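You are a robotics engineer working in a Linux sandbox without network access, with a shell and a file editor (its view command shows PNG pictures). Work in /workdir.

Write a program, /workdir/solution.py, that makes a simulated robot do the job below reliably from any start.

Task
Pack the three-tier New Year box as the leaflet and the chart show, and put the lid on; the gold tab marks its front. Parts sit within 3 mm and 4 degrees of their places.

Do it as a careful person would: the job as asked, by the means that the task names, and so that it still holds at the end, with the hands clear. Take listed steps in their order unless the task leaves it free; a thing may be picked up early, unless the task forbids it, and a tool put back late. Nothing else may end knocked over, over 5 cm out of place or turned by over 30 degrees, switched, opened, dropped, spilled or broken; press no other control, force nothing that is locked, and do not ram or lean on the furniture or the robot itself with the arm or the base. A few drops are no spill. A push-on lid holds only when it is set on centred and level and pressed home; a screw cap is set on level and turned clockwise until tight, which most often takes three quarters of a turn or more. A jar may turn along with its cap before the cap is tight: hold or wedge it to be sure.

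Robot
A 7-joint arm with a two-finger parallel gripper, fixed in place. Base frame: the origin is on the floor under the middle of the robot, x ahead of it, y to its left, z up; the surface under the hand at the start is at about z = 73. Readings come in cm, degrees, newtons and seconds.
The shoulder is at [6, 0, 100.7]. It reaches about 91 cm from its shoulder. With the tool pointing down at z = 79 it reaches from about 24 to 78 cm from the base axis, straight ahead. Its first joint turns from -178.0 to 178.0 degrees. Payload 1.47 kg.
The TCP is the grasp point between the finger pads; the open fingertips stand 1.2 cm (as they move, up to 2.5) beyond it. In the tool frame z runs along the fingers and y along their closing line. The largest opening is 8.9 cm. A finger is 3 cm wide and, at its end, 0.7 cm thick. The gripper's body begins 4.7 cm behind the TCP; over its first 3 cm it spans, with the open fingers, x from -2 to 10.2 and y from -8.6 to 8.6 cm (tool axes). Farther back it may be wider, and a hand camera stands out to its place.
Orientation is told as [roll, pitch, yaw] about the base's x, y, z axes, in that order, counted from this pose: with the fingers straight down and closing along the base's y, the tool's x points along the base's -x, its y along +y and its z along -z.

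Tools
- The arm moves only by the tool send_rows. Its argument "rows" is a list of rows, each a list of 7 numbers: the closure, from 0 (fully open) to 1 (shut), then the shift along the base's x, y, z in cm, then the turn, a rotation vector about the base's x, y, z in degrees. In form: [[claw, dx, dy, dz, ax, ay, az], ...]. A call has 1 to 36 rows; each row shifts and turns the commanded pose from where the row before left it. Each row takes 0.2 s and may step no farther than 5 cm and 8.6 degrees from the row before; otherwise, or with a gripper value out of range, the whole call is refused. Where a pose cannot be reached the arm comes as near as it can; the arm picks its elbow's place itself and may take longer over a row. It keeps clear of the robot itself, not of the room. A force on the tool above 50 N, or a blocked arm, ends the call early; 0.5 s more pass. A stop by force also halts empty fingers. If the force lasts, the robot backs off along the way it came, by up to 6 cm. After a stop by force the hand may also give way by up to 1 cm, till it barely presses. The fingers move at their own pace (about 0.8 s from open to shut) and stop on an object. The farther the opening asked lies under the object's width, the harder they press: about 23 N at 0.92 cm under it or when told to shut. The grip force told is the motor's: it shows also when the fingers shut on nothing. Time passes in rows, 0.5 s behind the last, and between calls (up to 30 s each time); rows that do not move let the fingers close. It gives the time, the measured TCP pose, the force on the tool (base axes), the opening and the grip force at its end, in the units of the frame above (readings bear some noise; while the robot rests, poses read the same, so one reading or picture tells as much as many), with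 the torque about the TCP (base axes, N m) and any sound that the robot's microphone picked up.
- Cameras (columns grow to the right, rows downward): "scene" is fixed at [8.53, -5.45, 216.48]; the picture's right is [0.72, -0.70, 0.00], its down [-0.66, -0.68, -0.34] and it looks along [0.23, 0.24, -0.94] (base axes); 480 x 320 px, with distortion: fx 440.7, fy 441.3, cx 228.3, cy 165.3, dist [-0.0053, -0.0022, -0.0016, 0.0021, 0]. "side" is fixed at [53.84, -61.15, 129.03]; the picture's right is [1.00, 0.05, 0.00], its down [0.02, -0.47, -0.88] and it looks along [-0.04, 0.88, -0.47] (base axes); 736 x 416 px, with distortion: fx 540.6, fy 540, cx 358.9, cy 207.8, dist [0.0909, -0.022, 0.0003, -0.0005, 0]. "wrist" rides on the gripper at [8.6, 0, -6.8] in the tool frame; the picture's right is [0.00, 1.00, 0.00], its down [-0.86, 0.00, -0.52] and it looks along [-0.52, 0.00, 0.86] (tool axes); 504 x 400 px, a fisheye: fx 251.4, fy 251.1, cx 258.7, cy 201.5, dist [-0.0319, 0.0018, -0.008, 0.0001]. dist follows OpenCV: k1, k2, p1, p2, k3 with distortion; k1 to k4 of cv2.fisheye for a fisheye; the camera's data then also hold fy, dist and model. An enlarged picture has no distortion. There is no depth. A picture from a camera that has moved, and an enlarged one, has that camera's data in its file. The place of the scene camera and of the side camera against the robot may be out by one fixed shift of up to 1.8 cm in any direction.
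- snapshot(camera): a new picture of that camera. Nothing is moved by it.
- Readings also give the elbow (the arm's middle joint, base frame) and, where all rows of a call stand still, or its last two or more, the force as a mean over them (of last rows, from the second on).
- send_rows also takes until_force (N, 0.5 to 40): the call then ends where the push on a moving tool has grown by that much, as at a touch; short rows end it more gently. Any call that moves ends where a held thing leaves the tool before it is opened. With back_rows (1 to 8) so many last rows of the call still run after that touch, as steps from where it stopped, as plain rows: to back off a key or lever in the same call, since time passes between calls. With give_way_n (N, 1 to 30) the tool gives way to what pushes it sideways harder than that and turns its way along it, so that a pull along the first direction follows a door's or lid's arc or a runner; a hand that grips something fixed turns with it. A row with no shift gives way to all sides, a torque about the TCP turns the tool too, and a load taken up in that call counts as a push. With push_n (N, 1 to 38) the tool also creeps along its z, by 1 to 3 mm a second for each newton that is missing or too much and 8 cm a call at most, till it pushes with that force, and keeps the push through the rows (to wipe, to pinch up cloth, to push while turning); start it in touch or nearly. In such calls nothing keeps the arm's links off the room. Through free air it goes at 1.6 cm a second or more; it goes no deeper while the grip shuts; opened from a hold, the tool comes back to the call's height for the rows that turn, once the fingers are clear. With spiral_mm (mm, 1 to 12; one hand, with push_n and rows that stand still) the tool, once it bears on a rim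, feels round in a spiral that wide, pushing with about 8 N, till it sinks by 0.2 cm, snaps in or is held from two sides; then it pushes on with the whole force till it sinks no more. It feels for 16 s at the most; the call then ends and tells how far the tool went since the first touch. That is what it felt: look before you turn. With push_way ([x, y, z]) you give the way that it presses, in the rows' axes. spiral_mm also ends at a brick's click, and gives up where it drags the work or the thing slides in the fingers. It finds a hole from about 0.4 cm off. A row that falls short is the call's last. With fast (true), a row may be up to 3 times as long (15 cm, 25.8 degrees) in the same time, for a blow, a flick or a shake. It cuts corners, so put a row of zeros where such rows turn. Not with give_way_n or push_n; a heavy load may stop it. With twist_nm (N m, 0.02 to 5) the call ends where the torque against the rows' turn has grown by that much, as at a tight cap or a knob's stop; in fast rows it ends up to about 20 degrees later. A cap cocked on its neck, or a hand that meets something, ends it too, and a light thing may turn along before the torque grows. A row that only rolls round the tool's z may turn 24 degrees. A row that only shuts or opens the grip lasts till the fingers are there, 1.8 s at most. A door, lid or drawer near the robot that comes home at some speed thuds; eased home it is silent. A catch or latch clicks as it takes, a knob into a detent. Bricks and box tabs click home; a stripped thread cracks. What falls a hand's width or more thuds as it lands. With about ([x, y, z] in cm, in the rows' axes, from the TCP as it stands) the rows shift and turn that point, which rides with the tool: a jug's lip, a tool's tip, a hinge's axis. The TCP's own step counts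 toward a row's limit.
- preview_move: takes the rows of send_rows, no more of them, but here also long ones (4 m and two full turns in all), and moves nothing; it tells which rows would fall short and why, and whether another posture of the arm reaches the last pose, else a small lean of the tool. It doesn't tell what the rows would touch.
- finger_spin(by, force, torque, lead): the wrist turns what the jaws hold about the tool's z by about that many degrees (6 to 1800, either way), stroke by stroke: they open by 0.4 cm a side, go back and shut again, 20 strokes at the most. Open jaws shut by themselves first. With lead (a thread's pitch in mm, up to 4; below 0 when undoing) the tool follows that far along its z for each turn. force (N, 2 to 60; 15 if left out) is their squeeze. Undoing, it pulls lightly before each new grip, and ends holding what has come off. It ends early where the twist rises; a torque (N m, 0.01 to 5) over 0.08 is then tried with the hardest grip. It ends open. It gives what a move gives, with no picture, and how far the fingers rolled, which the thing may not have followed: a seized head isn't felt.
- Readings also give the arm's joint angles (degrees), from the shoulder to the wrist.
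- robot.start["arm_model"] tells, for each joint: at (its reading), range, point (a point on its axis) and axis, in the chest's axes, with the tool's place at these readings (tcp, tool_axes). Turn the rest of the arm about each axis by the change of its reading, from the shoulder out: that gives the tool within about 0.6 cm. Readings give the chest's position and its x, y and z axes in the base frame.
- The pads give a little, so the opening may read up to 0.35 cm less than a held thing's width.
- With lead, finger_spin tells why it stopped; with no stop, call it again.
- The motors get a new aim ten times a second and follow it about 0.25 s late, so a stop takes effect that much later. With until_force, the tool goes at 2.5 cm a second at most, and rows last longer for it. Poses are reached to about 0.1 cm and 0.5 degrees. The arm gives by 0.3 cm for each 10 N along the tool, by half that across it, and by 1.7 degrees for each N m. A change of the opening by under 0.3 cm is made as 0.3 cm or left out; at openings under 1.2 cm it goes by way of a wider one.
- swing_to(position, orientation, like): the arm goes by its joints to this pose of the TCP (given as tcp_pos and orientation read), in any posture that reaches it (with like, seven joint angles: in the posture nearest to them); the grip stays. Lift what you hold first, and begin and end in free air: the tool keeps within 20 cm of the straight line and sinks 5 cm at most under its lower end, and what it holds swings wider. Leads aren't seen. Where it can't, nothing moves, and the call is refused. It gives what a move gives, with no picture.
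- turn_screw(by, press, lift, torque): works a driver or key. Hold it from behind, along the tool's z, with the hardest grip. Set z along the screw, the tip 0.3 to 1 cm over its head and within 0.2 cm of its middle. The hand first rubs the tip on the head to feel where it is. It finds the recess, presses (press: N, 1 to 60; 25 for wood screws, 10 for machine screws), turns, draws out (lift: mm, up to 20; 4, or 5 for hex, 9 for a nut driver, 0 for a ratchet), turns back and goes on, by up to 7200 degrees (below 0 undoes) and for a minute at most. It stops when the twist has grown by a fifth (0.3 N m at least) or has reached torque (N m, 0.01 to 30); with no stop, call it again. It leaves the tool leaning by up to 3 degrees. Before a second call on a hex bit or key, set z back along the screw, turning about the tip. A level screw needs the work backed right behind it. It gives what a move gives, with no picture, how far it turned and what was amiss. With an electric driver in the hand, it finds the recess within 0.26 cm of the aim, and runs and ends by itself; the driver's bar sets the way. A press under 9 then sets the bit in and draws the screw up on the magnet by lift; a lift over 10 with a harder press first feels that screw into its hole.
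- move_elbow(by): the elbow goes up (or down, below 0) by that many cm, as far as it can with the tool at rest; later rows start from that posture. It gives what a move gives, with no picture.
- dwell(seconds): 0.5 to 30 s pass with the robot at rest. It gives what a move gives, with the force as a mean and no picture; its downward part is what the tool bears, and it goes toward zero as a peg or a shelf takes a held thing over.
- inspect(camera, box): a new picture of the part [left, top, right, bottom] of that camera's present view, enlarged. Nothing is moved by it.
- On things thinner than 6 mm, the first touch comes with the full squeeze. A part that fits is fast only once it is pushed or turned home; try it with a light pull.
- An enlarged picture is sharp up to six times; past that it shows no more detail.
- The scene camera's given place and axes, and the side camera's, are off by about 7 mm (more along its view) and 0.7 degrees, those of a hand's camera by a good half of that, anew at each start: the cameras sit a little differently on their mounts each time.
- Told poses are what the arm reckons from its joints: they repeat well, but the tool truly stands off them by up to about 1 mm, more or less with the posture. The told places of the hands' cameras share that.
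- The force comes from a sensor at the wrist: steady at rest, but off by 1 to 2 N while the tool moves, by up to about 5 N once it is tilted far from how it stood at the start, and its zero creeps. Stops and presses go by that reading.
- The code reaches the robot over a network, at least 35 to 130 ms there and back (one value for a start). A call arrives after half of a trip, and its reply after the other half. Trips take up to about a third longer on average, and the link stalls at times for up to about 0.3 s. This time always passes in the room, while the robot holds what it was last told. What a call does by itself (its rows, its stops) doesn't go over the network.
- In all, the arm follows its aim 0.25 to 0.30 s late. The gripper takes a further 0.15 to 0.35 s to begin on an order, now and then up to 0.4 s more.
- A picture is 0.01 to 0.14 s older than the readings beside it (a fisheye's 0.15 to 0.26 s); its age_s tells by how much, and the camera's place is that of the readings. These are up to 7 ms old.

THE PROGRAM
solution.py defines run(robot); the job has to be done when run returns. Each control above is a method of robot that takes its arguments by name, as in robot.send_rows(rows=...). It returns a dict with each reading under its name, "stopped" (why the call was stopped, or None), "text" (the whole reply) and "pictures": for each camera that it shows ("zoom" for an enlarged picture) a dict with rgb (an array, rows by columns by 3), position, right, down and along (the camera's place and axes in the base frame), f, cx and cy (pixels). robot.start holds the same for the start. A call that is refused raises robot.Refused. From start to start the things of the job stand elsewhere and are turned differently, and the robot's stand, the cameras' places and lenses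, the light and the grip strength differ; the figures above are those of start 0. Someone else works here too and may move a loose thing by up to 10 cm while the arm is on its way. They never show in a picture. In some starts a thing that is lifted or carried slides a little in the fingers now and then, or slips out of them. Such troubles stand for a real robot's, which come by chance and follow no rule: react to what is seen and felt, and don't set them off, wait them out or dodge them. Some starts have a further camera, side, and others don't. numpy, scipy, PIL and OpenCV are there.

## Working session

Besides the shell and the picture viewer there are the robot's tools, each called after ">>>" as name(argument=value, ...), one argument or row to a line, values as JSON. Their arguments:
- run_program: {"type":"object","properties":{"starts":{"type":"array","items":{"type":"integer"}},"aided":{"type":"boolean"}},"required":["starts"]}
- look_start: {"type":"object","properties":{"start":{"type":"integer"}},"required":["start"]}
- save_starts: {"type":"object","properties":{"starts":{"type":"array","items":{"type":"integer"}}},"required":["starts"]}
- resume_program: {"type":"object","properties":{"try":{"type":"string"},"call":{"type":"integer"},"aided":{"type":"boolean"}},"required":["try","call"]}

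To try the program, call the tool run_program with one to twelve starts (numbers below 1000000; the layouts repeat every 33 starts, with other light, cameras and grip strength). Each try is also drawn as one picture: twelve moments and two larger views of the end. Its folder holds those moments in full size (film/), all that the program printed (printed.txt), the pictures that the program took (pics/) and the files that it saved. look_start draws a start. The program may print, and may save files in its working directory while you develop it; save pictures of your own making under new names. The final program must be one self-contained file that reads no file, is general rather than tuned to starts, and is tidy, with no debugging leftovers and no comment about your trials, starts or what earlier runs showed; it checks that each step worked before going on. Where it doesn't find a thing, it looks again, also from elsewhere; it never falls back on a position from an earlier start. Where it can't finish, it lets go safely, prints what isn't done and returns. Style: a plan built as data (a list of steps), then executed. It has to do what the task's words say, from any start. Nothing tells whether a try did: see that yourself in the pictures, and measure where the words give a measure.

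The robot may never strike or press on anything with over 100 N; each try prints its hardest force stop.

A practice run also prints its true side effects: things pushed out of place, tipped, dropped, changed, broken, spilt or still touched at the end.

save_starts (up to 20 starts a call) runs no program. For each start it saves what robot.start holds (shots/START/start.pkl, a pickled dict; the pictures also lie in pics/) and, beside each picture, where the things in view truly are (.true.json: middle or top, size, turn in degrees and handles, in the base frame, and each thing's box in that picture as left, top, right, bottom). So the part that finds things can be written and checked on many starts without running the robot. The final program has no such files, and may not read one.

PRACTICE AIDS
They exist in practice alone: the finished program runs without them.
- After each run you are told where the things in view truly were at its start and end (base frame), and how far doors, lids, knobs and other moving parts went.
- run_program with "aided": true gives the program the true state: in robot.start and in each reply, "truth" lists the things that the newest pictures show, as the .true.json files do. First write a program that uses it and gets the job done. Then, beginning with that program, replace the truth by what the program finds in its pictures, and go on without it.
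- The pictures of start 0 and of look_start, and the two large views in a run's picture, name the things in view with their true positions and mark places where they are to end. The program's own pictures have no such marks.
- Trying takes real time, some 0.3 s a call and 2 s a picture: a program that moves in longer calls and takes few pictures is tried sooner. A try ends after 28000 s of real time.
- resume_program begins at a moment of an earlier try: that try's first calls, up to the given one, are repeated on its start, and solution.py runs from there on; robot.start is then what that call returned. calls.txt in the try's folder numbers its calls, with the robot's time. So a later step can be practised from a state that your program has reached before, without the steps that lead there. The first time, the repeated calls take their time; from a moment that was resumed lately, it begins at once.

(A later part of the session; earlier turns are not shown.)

```bash
cd /workdir; cat src/40_parts.py
```

```text
# ---------------------------------------------------------------- the parts

PAD = 1.6


@dataclass
class Grip:
    """A hand pose in a part's axes, with the width that it holds and the opening to come in with."""
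    hand: np.ndarray
    width: float
    opening: float
    cost: float = 0.0
    gropes: bool = False  # whether the fingertips first feel for what the part lies on


def pinch(point, width, opening, deep, pitch=0.0, side=(0, 0, 0), **more):
    """A grip from above whose pads reach deep under a point. pitch swings the fingertips toward x; side turns it all."""
    rise = PAD * (math.cos(math.radians(pitch)) + abs(math.sin(math.radians(pitch)))) - deep
    pad = frame(point, turn(side)) @ frame(UP * rise, turn(lean_toward(0, pitch)))
    return Grip(pad @ hand_at(UP * (fingertip(width) - PAD), 0), width, opening, **more)


def ring(radius, height, step=15):
    return [toward(angle) * radius + UP * height for angle in range(0, 360, step)]


class Part:
    """A thing of the job. Its origin is the middle of its top rim, edge or face."""
    blocks = ()                         # its body, as opposite corners
    period = 360                        # the turn after which it looks the same
    level = TABLE                       # the height at which a survey looks for it
    yaws = (0,)                         # the turns in which a survey looks for it
    freedom = (0.4, 0.4, 0.3, 1, 1, 3)  # how far a first guess of its pose may be out
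    slack = 0.012                       # how far its edges may lie off their model
    sure = 0.6                          # the support from which a measurement counts
    grips = ()                          # grips for packing it
    rough_grips = ()                    # grips that only do for bringing it to a better place
    rests = [[(0, 0, 0)]]               # the turns in which it may be set down, the best first
    rights = 25.0                       # the lean from which it rights itself
    falls = [(0, 0, 0)]                 # the turns in which it may land
    telling = 0.3                       # the score from which a search in any attitude counts
    perches = False                     # whether it may stand on the board, or aslant on its edge
    step_back = 0.0                     # how far behind the grip it is best looked at from
    aslant = 10.0                       # the tilt from which it does not stand level
    parting = 0.0                       # the opening that lets it go in the box
    play = None                         # how it may shift and turn in the fingers, if that can be seen
    aside = 0.0                         # how far off it is held so as not to hide the box
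    slant = frame()                     # its pose when let go, from its place in the box
    seat = 0.0                          # its height over the rim of the tier that takes it
    leeway = 0.35                       # how high over that it may be felt to stop
    friction = 0.0                      # the force that it may take to slide it in
    pace = 0.2                          # how far it is lowered in a row
    press = 0.0                         # the push that sends it home
    tolerance = (0.3, 0.3, 0.25)        # how far off its place it may be seen

    def __init__(self, name, pose=None):
        self.name, self.pose = name, pose
        self.stood = pose     # its pose when it was last at rest
        self.strayed = False  # whether it has got into an odd place or attitude
        self.places = []      # its poses in the tier that takes it, each as good as the others

    @property
    def position(self):
        return self.pose[:3, 3]

    @property
    def middle(self):
        return self.hull().mean(0)

    def upright(self, pose):
        return pose[2, 2] > math.cos(math.radians(self.aslant))

    def fits(self, off):
        """Whether a pose, counted from its place, is near enough to that."""
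        return (np.abs(off[:3, 3]) < self.tolerance).all() and (self.period < 90 or abs(yaw_of(off)) < 3.5)

    def turned_like(self, place):
        """Its pose when slid to a place, turned no more than it has to."""
        return frame((*place[:2, 3], self.position[2]), turn(UP * wrap(yaw_of(place) - yaw_of(self.pose), self.period)) @ self.pose[:3, :3])

    def lying(self, rest):
        """Its pose with its middle over the origin, when it rests there in a turn."""
        body = self.hull(pose=frame(axes=turn(rest)))
        return frame((*-body.mean(0)[:2], -body[:, 2].min()), turn(rest))

    def hull(self, margin=0.0, pose=None):
        points = np.concatenate([corners(*block) for block in self.blocks])
        return carry(self.pose if pose is None else pose, corners(points.min(0) - margin, points.max(0) + margin))

    def top_spots(self):
        """Where the fingertips may press on it so as to drag it."""
        return []

    def distance_to(self, points):
        """How far points lie from its footprint."""
        middle, size, yaw = cv2.minAreaRect(np.float32(self.hull()[:, :2]))
        local = (points[..., :2] - middle) @ turn(UP * yaw)[:2, :2]
        return np.linalg.norm(np.maximum(np.abs(local) - np.divide(size, 2), 0), axis=-1)

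    def matched(self, views, plane, reach, yaws):
        """The score and pose of its stencil's best match on a plane, within reach of the plane's middle."""
        sheet = Sheet(plane, reach + 11, 0.12)
        layers = self.layers(sheet.laid_out(views), sheet.cell)
        return sheet.best_places(layers, self.stencil, yaws, sheet.distance_from(plane[:3, 3]) <= reach)[0]

    def measure(self, views, reach=3.0):
        """Its pose within reach of where it was, and how well the views bear that out (0 to 1)."""
        return fit(self, views, self.matched(views, self.pose, reach, range(-12, 13, 3))[1], self.freedom)

    def refine(self, view):
        """Like measure, where its pose is nearly known."""
        return fit(self, [view], self.pose, self.freedom)

    def retrace(self, view):
        """Like refine, by its whole outline."""
        pose, support = fit(self.shape(), [view], self.pose, (0.15, 0.15, 0.15, 1, 1, 1), (0.2, 0.1))
        return self.snapped(pose), support

    def snapped(self, pose):
        """A measured pose, rid of a lean that is too slight to be true."""
        return levelled(pose, 2.0)

    def sharpened(self, pose, views):
        """Its exact pose, from the one that a search gave."""
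        return self.snapped(fit(self, views, pose, (0.4, 0.4, 0.4, 4, 4, 4))[0])


class Tier(Part):
    blocks = [((-7.8, 7.3, -5.8), (7.8, 7.8, 0)), ((-7.8, -7.8, -5.8), (7.8, -7.3, 0)),
              ((7.3, -7.8, -5.8), (7.8, 7.8, 0)), ((-7.8, -7.8, -5.8), (-7.3, 7.8, 0))]
    period, level, yaws, depth = 90, TABLE + 5.8, range(0, 90, 4), 4.9
    grips = [pinch((0, y, 0), 0.5, 2.4, 1.55) for y in (7.55, -7.55)]
    parting, play = 1.6, (0.2, 0.2, 0.4, 2, 1.5, 1)
    aside, seat, press = 3.3, 5.2, 6.0

    @staticmethod
    def layers(logs, cell):
        return [np.clip((redness(logs) - 0.35) / 0.4, 0, 1)]

    @staticmethod
    def stencil(x, y):
        out = np.maximum(abs(x), abs(y))
        return [mean_over((out > 5.5) & (out < 7.2)) - mean_over((out > 7.5) & (out < 8.7))]

    def edges(self, eye):
        return square(7.31, 0, RED)

    def shape(self):
        spots = [(point, UP, (-1.3, 1.0, -0.05)) for point in ring(6.6, 0, 30)]
        return Shape(corners((-7.3, -7.3, -0.1), (7.3, 7.3, 0)), spots, (1.2, 0.6, 0.4))


class BottomTier(Tier):
    """The footed tier; y points from the gold tab to the back."""
    blocks = Tier.blocks + [((-8.8, -9.6, -7.0), (8.8, 8.8, -5.9))]
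    level = TABLE + 7.0

    def face_front(self, views):
        """Turns its axes to the gold tab. Tells by how much that side outshines the others."""
        x, y = np.meshgrid(np.linspace(-6, 6, 61), np.linspace(-8.9, -8.35, 5))
        sides, shine = [turned(self.pose, yaw) for yaw in (0, 90, 180, 270)], []
        for side in sides:
            view = min(views, key=lambda view: carry(np.linalg.inv(side), view.eye)[1])
            gold = yellowness(view.logs(carry(side, np.stack([x, y, 0 * x - 6.1], -1))))
            shine.append(np.median(gold[abs(x) < 2.6]) - np.median(gold[abs(x) > 3.6]))
        self.pose = sides[int(np.argmax(shine))]
        return max(shine) - sorted(shine)[-2]


class Lid(Part):
    blocks = [((-7.8, -7.8, -1.15), (7.8, 7.8, 0)), ((-1.1, -1.1, 0), (1.1, 1.1, 2.05))]
    period, level, yaws = 90, TABLE + 1.15, range(0, 90, 5)
    grips = [pinch((0, 0, 2.05), 2.25, 4.5, 1.55, pitch) for pitch in (0, 12, 20, 28, 36, -12, -20)]
    parting, play = 4.0, (0.3, 0.2, 0.4, 1.5, 2, 2)
    aside, seat, press = 3.3, 0.55, 12.0

    @staticmethod
    def layers(logs, cell):
        return [np.minimum(yellowness(logs), 1.0) + 0.3 * logs[..., 1]]

    @staticmethod
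    def stencil(x, y):
        out, radius = np.maximum(abs(x), abs(y)), np.hypot(x, y)
        return [0.6 * mean_over((radius > 1.5) & (radius < 2.8)) - 0.5 * mean_over((radius > 3.4) & (radius < 5))
                + 0.4 * mean_over((out > 8.1) & (out < 9)) - 0.5 * mean_over((out > 6) & (out < 7.5))]

    def edges(self, eye):
        outline = square(7.8, 0, None, inward=False)
        for edge in outline:
            if edge.across[0] @ eye > 7.8:
                edge.points[:, 2] = -0.55
        return outline + [circle(3.0, 0.03, GOLD)]

    def shape(self):
        spots = [(point, UP, (-0.27, 0.09, 0.48)) for point in ring(2.3, 0, 45)]
        spots += [(point, UP, (-1.17, -0.08, -0.23)) for point in ring(6.5, 0, 45)]
        return Shape(corners((-7.8, -7.8, -0.55), (7.8, 7.8, 0)), spots, (1.0, 0.3, 0.35))


class Divider(Part):
    """A long divider with its notch up; x runs along it."""
    half, notch = 7.2, (0, 0, -0.9)
    blocks = [((-half, -0.2, -3.6), (half, 0.2, 0))]
    period, freedom, aslant, rights, telling = 180, (0.2, 0.3, 0.15, 0, 0, 2), 3.0, 3.0, 0.42
    grips = [pinch((-1.5, 0, 0), 0.4, 1.5, 1.5)]
    rests = [[(0, 0, 0)], [(0, 90, 0), (0, -90, 0)], [(90, 0, 0), (-90, 0, 0)]]
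    falls = [(0, 0, 0)] + [(90, 0, 0)] * 3
    flips = [frame(-1.8 * UP, turn(flip)) @ frame(1.8 * UP) for flip in np.r_[[(0, 0, 0)], 180 * np.eye(3)]]
    parting, play = 1.4, (0.08, 0.1, 0.4, 0, 0.5, 0.5)
    seat, leeway, friction, pace, press, tolerance = -1.3, 0.9, 7.0, 0.12, 6.0, (0.8, 0.25, 0.8)

    @cached_property
    def rough_grips(self):
        """Lying flat, it is taken by its long edges and stood on end; from there, by its faces, it is stood upright."""
        aims = [(-side * share * self.half, side * pitch) for side in (1, -1) for share in (0.25, 0.55) for pitch in (0, 20, 35, 45, 55)]
        grips = [pinch((x, 0, 0), 0.4, opening, 1.8, pitch, cost=3.0 - opening) for x, pitch in aims for opening in (3.0, 1.5)]
        grips += [pinch((x, 0.2, -1.8), 3.6, 5.0, 0.2, pitch, (-90, 0, 0), gropes=True) for x, pitch in aims]
        return [replace(grip, hand=flip @ grip.hand) for grip in grips for flip in self.flips]

    def tipped(self, x, up, pitch):
        """Its pose, from its place, when shifted and tipped about its lower corner at the +x end."""
        corner = np.array([self.half, 0, -3.6])
        return frame(corner + (x, 0, up), turn((0, pitch, 0))) @ frame(-corner)

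    def edges(self, eye):
        """The sides of its top, and those ends whose face does not show."""
        half = self.half
        sides = [straight((0.4 - half, y, 0), (half - 0.4, y, 0), (0, -5 * y, 0), PALE, half / 18) for y in (0.2, -0.2)]
        return sides + [straight((end * half, -0.08, 0), (end * half, 0.08, 0), (-end, 0, 0), PALE, 0.02)
                        for end in (1, -1) if end * eye[0] < half + 0.3]

    def top_spots(self):
        spots = [(share * self.half, 0.2 * np.sign(self.pose[2, 1]), z) for share in (0, -0.6, 0.6) for z in (-1.8, -0.8, -2.8)]
        return carry(self.pose, spots) if abs(self.pose[2, 1]) > 0.75 else []

    def shape(self):
        spots = [((share * self.half, 0, z), (0, side, 0), (-0.1, -0.03, -0.06))
                 for share in (-0.9, -0.3, 0.3, 0.9) for z in (-0.6, -3) for side in (1, -1)]
        return Shape(corners(*self.blocks[0]), spots, (1.3, 0.14, 0.25))

    def refine(self, view):
        return self.retrace(view) if self.strayed else super().refine(view)

    def notch_contrast(self, pose, view):
        """How much the place of the notch stands out from the wood on both sides of it."""
        x, z = np.meshgrid(np.linspace(-0.6, 0.6, 25), np.linspace(-0.6, 0.6, 9))
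        face = 0.2 * np.sign(carry(np.linalg.inv(pose), view.eye)[1])
        across = np.median(view.logs(carry(pose, np.stack([x, 0 * x + face, z], -1) + self.notch)), axis=0)
        return np.minimum(*[np.linalg.norm(across - side, axis=1) for side in across[[0, -1]]]).max()

    def snapped(self, pose):
        roll = wrap(math.degrees(math.atan2(pose[2, 1], pose[2, 2])), 90)
        if abs(roll) < 6 and abs(pose[2, 0]) < 0.2:
            pose = pose @ frame(-1.8 * UP, turn((-roll, 0, 0))) @ frame(1.8 * UP)
        return levelled(pose, 2.5)

    def sharpened(self, pose, views):
        pose = self.snapped(fit(self.shape(), views, pose, (0.3, 0.3, 0.3, 4, 4, 4), (0.15, 0.1))[0])
        for standing in filter(self.upright, pose @ np.array(self.flips[:2])):
            guesses = [shifted(standing, UP * up) for up in (0, -0.6, -1.2)]
            pose, _ = max((fit(self, views, guess, (0.3, 0.3, 0.6, 0, 0, 2), (0.3, 0.15, 0.08)) for guess in guesses), key=lambda found: found[1])
        return max((pose @ flip for flip in self.flips), key=lambda pose: np.mean(
            [self.notch_contrast(pose, view) for view in views]) + 0.02 * (pose * self.stood)[:3, :3].sum())


class CrossDivider(Divider):
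    """A long divider with its notch down. It is held where the fingers clear the one that it crosses."""
    notch = (0, 0, -2.7)
    grips = [pinch((-2.2, 0, 0), 0.4, 1.5, 1.5)]


class ShortDivider(Divider):
    """The short divider; its notch is underneath, near one end."""
    half, notch = 4.0, (-3.2, 0, -2.7)
    blocks = [((-half, -0.2, -3.6), (half, 0.2, 0))]
    period, step_back = 360, 4.5
    grips = [pinch((-0.9, 0, 0), 0.4, 1.5, 1.5), pinch((1.0, 0, 0), 0.4, 1.5, 1.5, side=(0, 0, 180))]


class Rack(Part):
    """The rack with its dividers; y points from the short one to the hindmost."""
    blocks = [((-7.3, -9.0, -4.4), (7.3, 9.0, -2.4))]
    level, yaws, freedom, falls = TABLE + 4.4, range(0, 360, 3), (0.4, 0.4, 0, 0, 0, 3), []
    slots = [("first lower divider", Divider, 7.5), ("second lower divider", Divider, 4.5), ("third lower divider", Divider, 1.5),
             ("first crossing divider", CrossDivider, -1.5), ("second crossing divider", CrossDivider, -4.5),
             ("short divider", ShortDivider, -7.5)]

    @staticmethod
    def layers(logs, cell):
        return [logs[..., 1]]

    @staticmethod
    def stencil(x, y):
        span, off = (abs(x) < np.where(y < -6, 3.8, 7)) & (abs(y) < 9), abs(y % 3 - 1.5)
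        return [mean_over(span & (off < 0.25)) - mean_over(span & (off > 0.6))]

    def measure(self, views, reach=1.2):
        yaws = [half_turn + yaw for half_turn in (0, 180) for yaw in (-3, -1.5, 0, 1.5, 3)]
        return fit(self, views, self.matched(views, self.pose, reach, yaws)[1], self.freedom, (0.4, 0.2, 0.1))

    def dividers(self):
        return [kind(name, self.pose @ frame((0, y, 0), yaw=180)) for name, kind, y in self.slots]

    def edges(self, eye):
        return [Edge(edge.points + (0, y, 0), edge.along, edge.across, edge.rising)
                for name, kind, y in self.slots for edge in kind(name).edges(eye)]


class Cup(Part):
    blocks = [((-2.2, -1.2, -2.65), (2.2, 1.2, 1.0)), ((-1.2, -2.2, -2.65), (1.2, 2.2, 1.0))]
    period, level, freedom, sure, step_back = 15, TABLE + 3.1, (0.5, 0.5, 0.6, 15, 15, 0), 0.5, 4.5
    grips = [pinch((0, 0, 0), 4.55, opening, 1.6, cost=cost) for opening, cost in ((7.0, 0.0), (5.8, 1.0))]
    rough_grips = [pinch(UP * (0.5 * math.cos(math.radians(swing)) - 1), 4.55, opening, 0.85, side=(0, swing, 0), cost=cost)
                   for swing in range(-180, 180, 10) for opening, cost in ((7.0, 0.0), (5.8, 1.5))]
    snug_grip = pinch((0, 0, 0), 4.55, 5.05, 1.6)
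    rests = [[(0, 0, 0)], [(0, 22, 0), (0, -22, 0)], [(0, 100, 0), (0, -100, 0)], [(0, 180, 0)]]
    falls, perches = [(0, swing, 0) for swing in (0, 90, 135, 180)], True
    parting, seat, leeway, tolerance = 5.0, -2.25, 1.5, (0.3, 0.3, 0.5)
    # Tones of the food and of the rim against the wood round them, and the weight of each tone.
    foods = {"taro": (-0.19, 0.02, -0.02, -0.80, -0.34, -0.75), "carrot": (-0.55, 0.59, 0.37, -0.40, -0.58, 0.17),
             "lotus root": (0.18, -0.11, -0.19, -0.90, 0.15, -0.07), "kelp roll": (-1.06, -0.16, 0.06, -0.06, -0.01, 0.59),
             "black bean": (-1.44, 0.00, -0.22, 0.22, -0.12, -0.25), "chestnut": (-0.04, 0.07, 1.06, -0.80, 0.16, -0.79),
             "green bean": (-0.20, -0.51, 0.58, -0.09, 0.18, -0.38), "salmon roe": (-1.07, 0.84, 0.27, -0.17, -0.87, -0.31),
             "fish cake": (-0.43, 0.44, -0.52, -0.36, -0.17, -0.36), "egg roll": (-0.63, 0.36, 0.48, -0.41, 0.42, 0.52)}
    weights = np.float32([0.5, 1.0, 1.0, 0.25, 0.7, 0.6])

    @classmethod
    def layers(cls, logs, cell):
        radius = Sheet(frame(), 5.0, cell).distance_from(UP)
        around = mean_over((radius > 3.2) & (radius < 5))
        seen = np.dstack([filtered(tones(logs), mean_over(ring) - around) for ring in (radius < 1.4, abs(radius - 2.08) < 0.23)])
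        blurred = np.float32(list(cls.foods.values())) * np.float32([0.8] * 3 + [0.45] * 3)
        return slopes(logs, cell, 0.2) + [np.min([np.linalg.norm((seen - food) * cls.weights, axis=-1) for food in blurred], axis=0)]

    @staticmethod
    def stencil(x, y):
        radius, angle = np.hypot(x, y), 2 * np.arctan2(y, x)
        ring = mean_over((radius > 1.6) & (radius < 2.7))
        return [0.2 * mean_over(radius < 1.5) - 0.4 * mean_over((radius > 3.2) & (radius < 5)),
                ring * np.cos(angle), ring * np.sin(angle), -0.7 * (radius == 0)]

    @staticmethod
    def rim_stencil(x, y):
        radius, angle = np.hypot(x, y), 2 * np.arctan2(y, x)
        ring = mean_over(np.exp(-((radius - 2.3) / 0.06) ** 2) + 0.7 * np.exp(-((radius - 2.1) / 0.06) ** 2))
        return [ring * np.cos(angle), ring * np.sin(angle)]

    def edges(self, eye):
        return [circle(2.3, 0, None), circle(2.1, 0, None)]

    def top_spots(self):
        return [self.middle + UP * (2.3 - 0.5 * abs(self.pose[2, 2]))]

    def shape(self):
        food, wall = np.reshape(self.foods[self.name], (2, 3))
        spots = [(point, point * (0.23, 0.23, 0), wall) for point in ring(2.2, -0.4, 45) + ring(2.2, -1.8, 45)]
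        spots += [(point, -UP, wall) for point in ring(1.2, -2.6, 90)]
        spots += [(point, point * (0.3, 0.3, 2), food) for point in ring(1.0, 0.5, 60)]
        return Shape(ring(2.3, 0) + ring(2.3, -1.95) + ring(1.85, -2.65), spots, (1.0, 0.35, 0.45))

    def matched(self, views, plane, reach, yaws=(0,)):
        sheet = Sheet(plane, reach + 2.5, 0.06)
        layers = np.mean([slopes(sheet.laid_out([view]), sheet.cell, 0.05)[1:] for view in views], axis=0)
        return sheet.best_places(layers, self.rim_stencil, yaws, sheet.distance_from(plane[:3, 3]) <= reach)[0]

    def on_planes(self, views, planes, reach):
        """The best match on some planes, with a level one favoured."""
        score, guess = max((self.matched(views, plane, reach) for plane in planes), key=lambda match: match[0] + 0.03 * (tilt_of(match[1]) < 1))
        tilt = 15 if tilt_of(guess) > 1 and len(views) > 1 else 0
        pose, support = fit(self, views, guess, (0.5, 0.5, 0.6 if len(views) > 1 else 0.2, tilt, tilt, 0), (0.09, 0.07, 0.05))
        return pose, min(score, support + 0.2)

    def measure(self, views, reach=2.2):
        """A cup stands on the table, on the board or aslant on the board's edge."""
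        leans = [(2.65, (0, 0, 0)), (3.65, (0, 0, 0))]
        leans += [(3.25, toward(360 * k / count) * tilt) for tilt, count in ((14, 8), (24, 12)) for k in range(count)]
        return self.on_planes(views, [frame((*self.position[:2], TABLE + height), turn(lean)) for height, lean in leans], reach)

    def refine(self, view):
        return self.on_planes([view], [self.pose], 1.4) if self.pose[2, 2] > 0.85 else self.retrace(view)

    def sharpened(self, pose, views):
        pose = fit(self.shape(), views, pose, (0.3, 0.3, 0.3, 4, 4, 0), (0.15, 0.1))[0]
        if pose[2, 2] > 0.9:
            pose = self.on_planes(views, [pose] + [shifted(levelled(pose, 90), UP * up) for up in (-0.3, 0, 0.3)], 0.6)[0]
        return levelled(turned(pose, bearing(pose[2])), self.aslant)

    def unlikeness(self, view):
        """How far its colours lie from those of each food; a printed dot is like none."""
        def band(inner, outer, height):
            return view.logs(carry(self.pose, [ring(radius, height, 6) for radius in np.linspace(inner, outer, 7)])).reshape(-1, 3)

        food, rim, wood = band(0.5, 1.4, 0.8), band(2.13, 2.27, 0), tones(band(3.6, 4.4, -2))
        wood = np.median(wood[wood[:, 0] >= np.median(wood[:, 0])], axis=0)
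        seen = np.r_[np.median(tones(food), axis=0) - wood, np.median(tones(rim), axis=0) - wood]
        plain = food.std(0).mean() < 0.09
        return {name: 9.0 if plain else float(np.linalg.norm((seen - known) * self.weights)) for name, known in self.foods.items()}


class Tray(Part):
    """The prawn tray. There is no room for fingers beside it in the box, so it is held by one end and
    stood on the other."""
    blocks = [((-5.8, -2.3, -2.0), (5.8, 2.3, 0)), ((-5.2, -1.6, 0), (5.2, 1.6, 1.7))]
    period, level, yaws = 180, TABLE + 3.2, range(0, 180, 6)
    freedom, slack, aslant, perches = (0.5, 0.5, 0.6, 10, 6, 4), 0.035, 5.0, True
    grips = [pinch((-4.3, 0, 0), 4.6, 6.8, 1.55, 20)]
    rough_grips = [pinch((0, 0, 0), 4.6, 7.0, 1.1, pitch) for pitch in (0, 15, 30, 45, -15)]
    parting, play = 5.0, (0.3, 0.1, 0.4, 0, 4, 0.5)
    slide = 0.5  # how far it runs on as its high end comes down
    slant = frame((5.7 - slide, 0, -2.0), turn((0, 20, 0))) @ frame((-5.7, 0, 2.0))
    seat, leeway, tolerance = -2.9, 1.0, (0.3, 0.3, 0.5)
    # Middle and radius of the segments of one prawn, from head to tail; the other lies the other way round.
    segments = np.array([(-4.4 + 8.8 * k, 0.69 + 0.53 * math.sin(math.pi * k), 0.84 - 0.44 * k, 0.79 - 0.41 * k)
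                         for k in np.linspace(0, 1, 8)])

    @staticmethod
    def layers(logs, cell):
        return [np.clip(redness(logs), 0.1, 0.7), slopes(logs, cell, 0.2)[0]]

    @classmethod
    def stencil(cls, x, y):
        out = np.maximum(abs(x) - 5.7, abs(y) - 2.2)
        prawns = np.any([np.hypot((side * x - a) / 0.85, (side * y - b) / radius) < 1
                         for a, b, _, radius in cls.segments for side in (1, -1)], axis=0)
        return [mean_over(prawns) - mean_over(~prawns & (out < 0.8)), 0.5 * (mean_over(out < -0.5) - mean_over((out > 1.5) & (out < 4)))]

    def edges(self, eye):
        balls = [(*segment, angle - 1.8 * segment[0]) for segment in self.segments for angle in (90, -90)]
        balls += [(-4.49, 0.66, 0.84, 0.74, angle) for angle in range(120, 241, 20)]
        balls += [(4.95, 0.54, 0.4, 0.25, angle) for angle in (-30, 0, 30)]
        balls = np.r_[balls, np.multiply(balls, (-1, -1, 1, 1, 1)) + (0, 0, 0, 0, 180)]
        sides = [straight((-5.2, y, -0.1), (5.2, y, -0.1), (0, -y / 2.25, 0), None, 0.7) for y in (2.25, -2.25) if eye[1] / y < 1]
        return [silhouette(eye, balls[:, :3], balls[:, 3], balls[:, 4], RED)] + sides

    def top_spots(self):
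        return carry(self.pose, [(-4.2, 0.7, 1.6), (4.2, -0.7, 1.6)])

    def shape(self):
        spots = [((side * x, side * y, z), UP, (-0.33, 0.4, 0.08)) for x, y, z, _ in self.segments[:6] for side in (1, -1)]
        return Shape(corners(*self.blocks[0]), spots, (1.0, 0.35, 0.35))

    def measure(self, views, reach=3.0):
        """It lies on the table, on the board or aslant on the board's edge."""
        planes = [frame((*self.position[:2], TABLE + height), yaw=yaw_of(self.pose)) for height in (2.6, 3.1, 3.6)]
        prawns = max((self.matched(views, plane, reach, range(-15, 16, 3)) for plane in planes), key=lambda match: match[0])[1]
        guesses = [nudged(prawns, [0, 0, 0, roll, 0, 0]) @ frame(-0.6 * UP) for roll in (0, 14, -14)]
        guesses = [fit(self, views, guess, (0.5, 0.5, 0.5, 4, 6, 4), (0.5, 0.3))[0] for guess in guesses]
        return max((fit(self, views, guess, self.freedom, (0.25, 0.15, 0.1)) for guess in guesses), key=lambda found: found[1])

    def refine(self, view):
        return fit(self, [view], self.pose, (0.4, 0.4, 0.2, 0, 0, 2), (0.4, 0.25, 0.15, 0.1))
```

```bash
cd /workdir; cat src/50_room.py src/60_hand.py
```

```text
# ---------------------------------------------------------------- room for the hand

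HAND_BLOCKS = [((-3.8, -5.5, -16.0), (3.8, 5.5, -6.5)),
               ((7.0, -1.8, -10.5), (11.5, 1.8, -5.6)),
               ((3.0, -1.0, -14.0), (8.0, 1.0, -8.5)),
               ((-6.5, -3.0, -14.0), (0.0, 3.0, -9.0)),
               ((-5.0, -5.0, -30.0), (5.0, 5.0, -16.0))]
STRETCH = 64.9
PAPER_LEAN = 29.0
NOTHING = np.zeros((0, 3))
CELL = 3.73  # how far the middles of the compartments lie off the box's
FULL_HEIGHT = BottomTier.level + 2 * Tier.seat


def hand_blocks(gap):
    return finger_blocks(gap) + HAND_BLOCKS


def hand_corners(hand, gap):
    return carry(hand, np.concatenate([corners(*block) for block in hand_blocks(gap)]))


def clears_table(hand, gap):
    """Whether a hand pose points downward and keeps its fingers off the table, and its body off the board too."""
    if hand[2, 2] > -0.55:
        return False
    heights = hand_corners(hand, gap)[:, 2] - TABLE
    return heights.min() > 0.15 and heights[-8 * len(HAND_BLOCKS):].min() > 1.4


def can_rest(part, rest, grip):
    """Whether a grip lets the hand set a part down in some turn."""
    return clears_table(frame(UP * TABLE) @ part.lying(rest) @ grip.hand, grip.opening)


def way_out(hand):
    """The steepest way up along which the fingers slide off a part."""
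    way = UP - hand[:3, 1] * hand[2, 1]
    return way / np.linalg.norm(way)


def stretch(hand):
    """How far the wrist is from the shoulder at a hand pose."""
    along, outward = hand[:3, 2], toward(azimuth(hand[:3, 3]))
    outward = outward - along * (outward @ along)
    return np.linalg.norm(hand[:3, 3] - 24.7 * along - 7.6 * outward / np.linalg.norm(outward) - SHOULDER)


def reachable(hand):
    """Whether the arm gets to a hand pose, with some stretch and wrist roll to spare."""
    _, radius, _, roll = polar(hand)[:4]
    return 13.0 < stretch(hand) < STRETCH - 0.8 and radius > 20.0 and abs(roll) + tilt_of(hand) / 2 < 166


def within_reach(hand, spare=0.3):
    """The pose, drawn in toward the shoulder if it is too far out."""
    while stretch(hand) > STRETCH - spare and apart(hand[:3, 3], SHOULDER) > 30:
        hand = shifted(hand, -toward(azimuth(hand[:3, 3])) * 0.25)
    return hand


def overlook(angle, radius):
    """A hand pose high over the table whose camera looks down near a place given from the shoulder."""
    return from_polar(np.r_[angle, np.clip(radius - 3, 34, 60), 108, 0, lean_toward(0, 26)])


def over(position):
    return overlook(azimuth(position), apart(position, SHOULDER))


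class Scene:
    """The parts as they were last seen, and the room that they leave."""

    def __init__(self):
        self.parts = {}
        self.packed = []
        self.papers = []
        self.spread = None
        self.blocked = []

    @property
    def top_tier(self):
        return [part for part in self.packed if isinstance(part, Tier)][-1]

    def others(self, part):
        return [other for other in self.parts.values() if other is not part and other.pose is not None]

    def covered(self):
        return self.packed[:self.packed.index(self.top_tier)]

    def loose(self):
        return [part for part in self.parts.values() if part not in self.packed]

    def swap(self, part, twin):
        """Lets two like parts take each other's turn."""
        part.name, twin.name = twin.name, part.name
        self.parts[part.name], self.parts[twin.name] = part, twin

    def height(self, without=None):
        return max([BottomTier.level] + [part.hull()[:, 2].max() for part in self.others(without)])

    def depth(self, points, without, floor, near=2.0):
        """How far points lie under a floor, or under the top of any other part near them."""
        tops = [np.where(part.distance_to(points) < near, part.hull()[:, 2].max(), floor) for part in self.others(without)]
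        return np.max(tops + [0 * points[..., 2] + floor], axis=0) - points[..., 2]

    def ground(self, points):
        """The height of the table under some points, or of the top tier's floor."""
        tier = self.top_tier.pose
        inside = (np.abs((points - tier[:3, 3]) @ tier[:3, :2]) < 7.5).all(-1)
        return np.where(inside, tier[2, 3] - Tier.depth, TABLE)

    def move_box(self, pose):
        """Takes a new pose of the top tier; all that is packed goes along."""
        change = pose @ np.linalg.inv(self.top_tier.pose)
        for part in self.packed:
            part.pose = change @ part.pose

    def place_papers(self, back):
        """The leaflet and the chart lean back behind the hindmost parts, roughly across a direction."""
        for angle in (back - 8, back + 8):
            foot = max((part.hull() @ toward(angle)).max() for part in self.parts.values()) + 1.5
            normal = turn(lean_toward(angle, -PAPER_LEAN)) @ toward(angle)
            self.papers.append((normal, normal @ (toward(angle) * foot + UP * TABLE)))

    def in_papers(self, points):
        """How deep some points reach into the space where the papers may stand."""
        return max([0.0] + [(points @ normal).max() - offset for normal, offset in self.papers])

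    def obstacles(self, without, box_height=None):
        """Points all over the other parts; with box_height, as they will be once the box has grown to that."""
        points = [carry(part.pose, skin(part.blocks)) for part in self.others(without)]
        if box_height:
            tier = self.top_tier
            points.append(carry(tier.pose, skin([((-7.8, -7.8, 0), (7.8, 7.8, box_height - tier.position[2]))])))
        return np.concatenate(points)

    def cost(self, hand, opening, obstacles):
        """How awkward a hand pose is; infinite where it can't be had."""
        if not clears_table(hand, opening) or not reachable(hand):
            return math.inf
        room = clearance(obstacles, hand, hand_blocks(opening), 1.2)
        failures = sum(apart(hand[:3, 3], old[:3, 3]) < 2 and abs(hand[:3, 1] @ old[:3, 1]) > 0.85 for old in self.blocked)
        strain = (polar(hand)[3] / 100) ** 2 + tilt_of(hand) / 30 + 3 * abs(hand[2, 1])
        return math.inf if room < 0.2 or failures > 1 else 2 * (1.2 - room) + self.in_papers(hand_corners(hand, opening)) + strain + 3 * failures

    def lookout(self, part, hand, opening):
        """A pose over a grip to look at the part from; farther back, where there is room for that."""
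        up = max(5.0, 1.2 + part.hull()[:, 2].max() - hand_corners(hand, opening)[:, 2].min())
        above, obstacles = within_reach(shifted(hand, UP * up)), self.obstacles(part)
        poses = [within_reach(backed(above, part.step_back * share), 0.9) for share in (0.5, 1.0)]
        return poses[1] if part.step_back and all(self.cost(pose, opening, obstacles) < math.inf for pose in poses) else above

    def table_under(self, points):
        """How far points lie inside the area over which the parts were spread, and so on the table."""
        sides = ConvexHull(self.spread[:, :2]).equations
        return -(points[..., :2] @ sides[:, :2].T + sides[:, 2]).max(-1)

    def leaning_places(self, part, rest):
        """Poses in which a part that can't stand in some turn leans on a wall of the top tier, from inside."""
        feet = [frame(yaw=side) @ frame((x, 6.68, -Tier.depth), turn((-4, 0, 0))) for side in range(0, 360, 90) for x in (-3.7, 3.7)]
        return [turned(self.top_tier.pose @ foot, yaw) @ part.lying(rest) for foot in feet for yaw in (0, 180)]

    def touches(self, part, obstacles):
        """Hand poses whose shut fingertips rest on a part, best first."""
        hands = [frame(spot, yaw=heading) @ pinch((0, 0, 0), 0.0, 0.0, 0.0, pitch).hand
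                 for spot in part.top_spots() for heading in range(0, 360, 15) for pitch in (0, 20, -20)]
        costs = [self.cost(hand, 0.0, obstacles) + 0.1 * apart(hand[:3, 3], part.middle) for hand in hands]
        return [hands[index] for index in np.argsort(costs) if costs[index] < math.inf]

    def way_to_drag(self, part):
        """The touch that drags a part to the nearest pose in which it can be gripped, and that pose, if there is one."""
        obstacles, body = self.obstacles(part), part.hull(pose=frame())
        touches, headings = self.touches(part, obstacles), range(0, 360, 10)
        half = np.maximum(np.ptp(body, axis=0) / 2 - 0.25, 0.33)
        core, least = [(body.mean(0) - half, body.mean(0) + half)], min(0, self.table_under(part.hull()).min())
        for length in np.arange(1.5, 17, 1.5) if touches else ():
            headings = [heading for heading in headings if self.table_under(part.hull() + toward(heading) * length).min() >= least
                        and clearance(obstacles, shifted(part.pose, toward(heading) * length + 0.45 * UP), core, 1.0) > 0]
            ways = [(way[0], heading) for heading in headings
                    for way in self.ways_to_grip(part, part.rough_grips, obstacles, shifted(part.pose, toward(heading) * length))[:1]]
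            for (_, heading), touch in itertools.product(sorted(ways), touches[:40]):
                if all(self.cost(shifted(touch, toward(heading) * far), 0.0, obstacles) < math.inf for far in np.arange(length, 0, -3)):
                    return touch, shifted(part.pose, toward(heading) * length)
        return None

    def way_to_nudge(self, part, goal):
        """The touch that drags a part to a goal near by, on the spot that has farthest to go, and the goal."""
        obstacles, change = self.obstacles(part), goal @ np.linalg.inv(part.pose)
        touches = [touch for touch in self.touches(part, obstacles) if self.cost(change @ touch, 0.0, obstacles) < math.inf]
        return (max(touches, key=lambda touch: round(apart((change @ touch)[:3, 3], touch[:3, 3]) * 3)), goal) if touches else None

    def cell_of(self, part):
        """The middle of the compartment that a cup has fallen into, if it has."""
        x, y, _ = carry(np.linalg.inv(self.top_tier.pose), part.middle)
        if isinstance(part, Cup) and max(abs(x), abs(y)) < 7.3:
            return self.top_tier.pose @ frame((math.copysign(CELL, x), math.copysign(CELL, y), Cup.seat))
        return None

    def centred(self, cup, cell):
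        """A cup's pose when moved to the middle of a compartment, leaning along a diagonal if at all."""
        yaw = 0 if abs(cup.pose[2, 2]) > 0.98 else wrap(yaw_of(cell) + 45 - bearing(cup.pose[:3, 2]), 90)
        return frame((*cell[:2, 3], cup.middle[2]), yaw=yaw) @ frame(-cup.middle) @ cup.pose

    def ways_out_of(self, cell, cup):
        """Like ways_to_grip, for a cup in a compartment. The fingers only just fit into two of its corners."""
        ways = []
        for hand in (turned(cell, yaw) @ cup.snug_grip.hand for yaw in range(45, 360, 90)):
            x, y, _ = (cup.middle - cell[:3, 3]) @ hand[:3, :3]
            if abs(x) < 0.8 and abs(y) < 0.22 and abs(cup.pose[:3, 2] @ hand[:3, 1]) < 0.2 and cup.middle[2] < cell[2, 3] + 0.5:
                grip = replace(cup.snug_grip, hand=np.linalg.inv(cup.pose) @ hand)
                ways.append((self.cost(hand, grip.opening, NOTHING) + 10 * abs(y), grip, cup.pose))
        return [way for way in ways if way[0] < math.inf]

    def place_taken(self, part):
        """The one of its places in the top tier that a part lies at, or near enough to be dragged to, if any."""
        place = min(part.places, key=lambda place: angle_between(self.top_tier.pose @ place, part.pose))
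        off = np.linalg.inv(self.top_tier.pose @ place) @ part.pose
        reach = (2.2, 2.2, 0.7) if part.perches else part.tolerance
        return place if part.upright(off) and (np.abs(off[:3, 3]) < reach).all() and (part.perches or abs(yaw_of(off)) < 4) else None

    def handy(self, part, pose):
        """Whether a part at a pose stands upright and can be gripped for packing, even once the box has grown."""
        return part.upright(pose) and bool(self.ways_to_grip(part, part.grips, self.obstacles(part, FULL_HEIGHT), pose))

    def ways_to_grip(self, part, grips, obstacles, pose=None):
        """Cost, grip and the part's pose as that grip takes it, for all that can be had, best first."""
        stances = [turned(part.pose if pose is None else pose, yaw) for yaw in range(0, 360, part.period)]
        ways = [(grip.cost + self.cost(stance @ grip.hand, grip.opening, obstacles), grip, stance)
                for grip in grips for stance in stances]
        return sorted((way for way in ways if way[0] < math.inf), key=lambda way: way[0])
# ---------------------------------------------------------------- moving about

CUP_TOP = TABLE + 4.7


def hump(heights, slope=3.5):
    """Heights along a way, no lower than the given ones or their neighbours, that rise once and fall once."""
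    heights = ndimage.maximum_filter1d(heights, 3)
    heights = np.minimum(np.maximum.accumulate(heights), np.maximum.accumulate(heights[::-1])[::-1])
    steps = np.arange(len(heights))
    return (heights - slope * np.abs(steps - steps[:, None])).max(1)


class Hand:
    """Takes the hand, and what it holds, about the scene."""

    def __init__(self, robot, scene):
        self.robot, self.scene = robot, scene
        self.arm = Arm(robot)
        self.camera = Camera(robot, self.arm)
        self.held = self.in_hand = self.grip = None

    @property
    def pose(self):
        return self.arm.pose

    def body(self, hand):
        """The corners of the hand and of what it holds, at a hand pose."""
        points = hand_corners(hand, self.arm.gap)
        return np.r_[points, self.held.hull(pose=hand @ self.in_hand)] if self.held else points

    def follow(self, poses, **options):
        """Goes through the poses and keeps track of the held part. Tells whether it got through unstopped."""
        through = self.arm.follow(poses, **options)
        if self.held:
            part, before = self.held, self.held.position
            part.pose = self.pose @ self.in_hand
            if abs(self.arm.gap - self.grip.width) > 0.25:
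                back = before - part.position
                self.held, part.pose = None, shifted(part.pose, back * 4 / max(4, np.linalg.norm(back)))
                raise Dropped(f"the {part.name} slipped out of the fingers")
        return through

    def go(self, poses):
        if not self.follow(poses):
            raise Stuck(f"the arm {self.arm.stopped}")
        if np.linalg.norm(self.pose[:3, 3] - poses[-1][:3, 3]) > 0.6:
            raise Stuck("the arm fell short of its goal")

    def slide(self, goal, pace=1.5):
        self.go(self.arm.line(goal, pace))

    def rise(self, by, pace=1.0, way=UP):
        self.follow(self.arm.line(within_reach(shifted(self.pose, way * by)), pace))

    def height_over(self, goal, way=UP):
        return (self.pose[:3, 3] - goal[:3, 3]) @ way

    def lower(self, goal, pace, force, way=UP):
        """Comes straight down on a goal until it is there or feels something. Tells how high over it it stopped."""
        start = shifted(goal, way * max(0.0, self.height_over(goal, way)))
        self.follow([start] + self.arm.line(goal, pace, start), until_force=force)
        return self.height_over(goal, way)

    def feel(self, goal, pace, force=2.5):
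        """Goes gently to a goal. Tells whether it felt nothing on the way."""
        return self.follow(self.arm.line(goal, pace), until_force=force)

    def settle(self, goal, leeway, friction=0.0):
        """Lowers the held part to a goal, tapping round it if it stops short. Tells whether it got there."""
        for tap in range(7):
            aim = shifted(goal, toward(137.5 * tap) * 0.045 * math.sqrt(tap) - UP * 0.5)
            height = self.lower(aim, self.held.pace, 3.0) - 0.5
            if height > leeway and friction:
                height = self.lower(aim, self.held.pace, friction) - 0.5
            if height < leeway:
                return True
            self.rise(0.5, 0.5)
        return False

    def safe_heights(self, poses):
        """The height at which the hand passes over everything, for each of some poses. A load is carried low."""
        points = skin(hand_blocks(self.arm.gap), 2.0)
        if self.held:
            points = np.r_[points, carry(self.in_hand, skin(self.held.blocks, 2.0))]
        floor = CUP_TOP if self.held else self.scene.height() + 1.3
        depths = self.scene.depth(np.array([carry(pose, points) for pose in poses]), self.held, floor)
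        return np.array([pose[2, 3] for pose in poses]) + depths.max(1) + 1.2

    def lift_clear(self):
        self.follow(self.arm.line(within_reach(raised(self.pose, self.safe_heights([self.pose])[0])), 2.0))

    def travel(self, goal):
        """Up, across and down to a hand pose."""
        if apart(goal[:3, 3], self.pose[:3, 3]) < 1.0 and angle_between(goal, self.pose) < 3:
            return self.slide(goal)
        if not self.held and abs(self.arm.joints[2]) > 45:
            self.square_up()
        path = [self.pose] + self.arm.arc(goal, 3.0 if self.held else 4.0)
        if self.held:
            path = [shifted(pose, UP * (min(self.pose[2, 3], goal[2, 3]) - pose[2, 3])) for pose in path]
        heights = hump(self.safe_heights(path))
        heights[[0, -1]] = np.maximum(heights[[0, -1]], (self.pose[2, 3], goal[2, 3]))
        path = [self.off_papers(within_reach(raised(pose, height))) for pose, height in zip(path, heights)]
        self.go(self.arm.line(path[0], 2.0) + path[1:] + self.arm.line(goal, 2.0, path[-1]))

    def off_papers(self, hand):
        depth = self.scene.in_papers(self.body(hand))
        return shifted(hand, -self.scene.papers[0][0] * (1, 1, 0) * depth) if depth else hand

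    def square_up(self):
        self.lift_clear()
        try:
            self.arm.square_up()
        except self.robot.Refused:
            pass

    def look(self, pose, points=None):
        """A picture from a hand pose, enlarged round the points if there are any."""
        try:
            self.travel(pose)
        except Stuck:
            if self.held:
                raise
            self.square_up()
            self.travel(pose)
        return self.camera.wide() if points is None else self.camera.close(points)

    def take(self, part, grip):
        """Picks a part up, after a last look from straight over the grip."""
        self.arm.set_opening(grip.opening)
        lookout = self.scene.lookout(part, part.pose @ grip.hand, grip.opening)
        pose, support = part.refine(self.look(lookout, part.hull(1.2)))
        if support < part.sure:
            raise NotThere(f"the {part.name} is not where it was")
        part.pose = part.stood = pose
        goal = pose @ grip.hand
        way = way_out(goal)
        start = shifted(goal, way * self.height_over(goal, way))
        if apart(start[:3, 3], self.pose[:3, 3]) > 0.5:
            self.slide(within_reach(start))
        if self.lower(shifted(goal, way * 0.4 * grip.gropes), 0.35, 4.0, way) > 0.5:
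            self.scene.blocked.append(goal)
            raise Trouble(f"the fingers met something beside the {part.name}")
        if grip.gropes:
            self.lower(shifted(goal, -way * 0.9), 0.08, 3.0, way)
            self.rise(0.2, 0.1)
        self.arm.move_fingers(grip.width - 0.7)
        if abs(self.arm.gap - grip.width) > 0.25:
            raise NotThere(f"the fingers did not get hold of the {part.name}")
        self.held, self.grip, self.in_hand = part, grip, np.linalg.inv(self.pose) @ pose
        self.in_hand[1, 3] -= (self.in_hand @ grip.hand)[1, 3]
        self.rise(4.5, 0.75, way)

    def drag(self, part, touch, goal):
        """Slides a part to a goal under the shut fingertips."""
        self.arm.set_opening(0.0)
        self.travel(within_reach(shifted(touch, UP * 4)))
        if self.lower(shifted(touch, UP), 0.3, 3.0) > 0.3 or self.lower(shifted(touch, -1.2 * UP), 0.07, 2.0) < 0.1:
            self.scene.blocked.append(touch)
            raise NotThere(f"the fingertips did not come down on the {part.name}")
        self.follow(self.arm.line(goal @ np.linalg.inv(part.pose) @ self.pose, 0.3), push_n=3.0)
        part.pose = part.stood = goal
        self.rise(4.0)

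    def holding(self, pose):
        """The hand pose that puts the held part at a pose."""
        return pose @ np.linalg.inv(self.in_hand)

    def see_held(self, view):
        """Measures how the held part sits in the fingers."""
        part = self.held
        pose, support = fit(part, [view], part.pose, part.play)
        if support > 0.45:
            part.pose, self.in_hand = pose, np.linalg.inv(view.hand) @ pose

    def give_up(self):
        """Lowers what the hand holds until it rests on something, and lets go."""
        with contextlib.suppress(Trouble):
            if self.held:
                self.lower(shifted(self.pose, UP * (TABLE - self.held.hull()[:, 2].min())), 0.3, 3.0)
        self.let_go(self.arm.gap + 1.0, self.scene.height() + 1.0)

    def let_go(self, opening, height):
        """Opens and draws the fingertips up to a height."""
        self.held = None
        self.arm.move_fingers(opening)
        self.rise(max(1.0, height - self.body(self.pose)[:, 2].min()))
```

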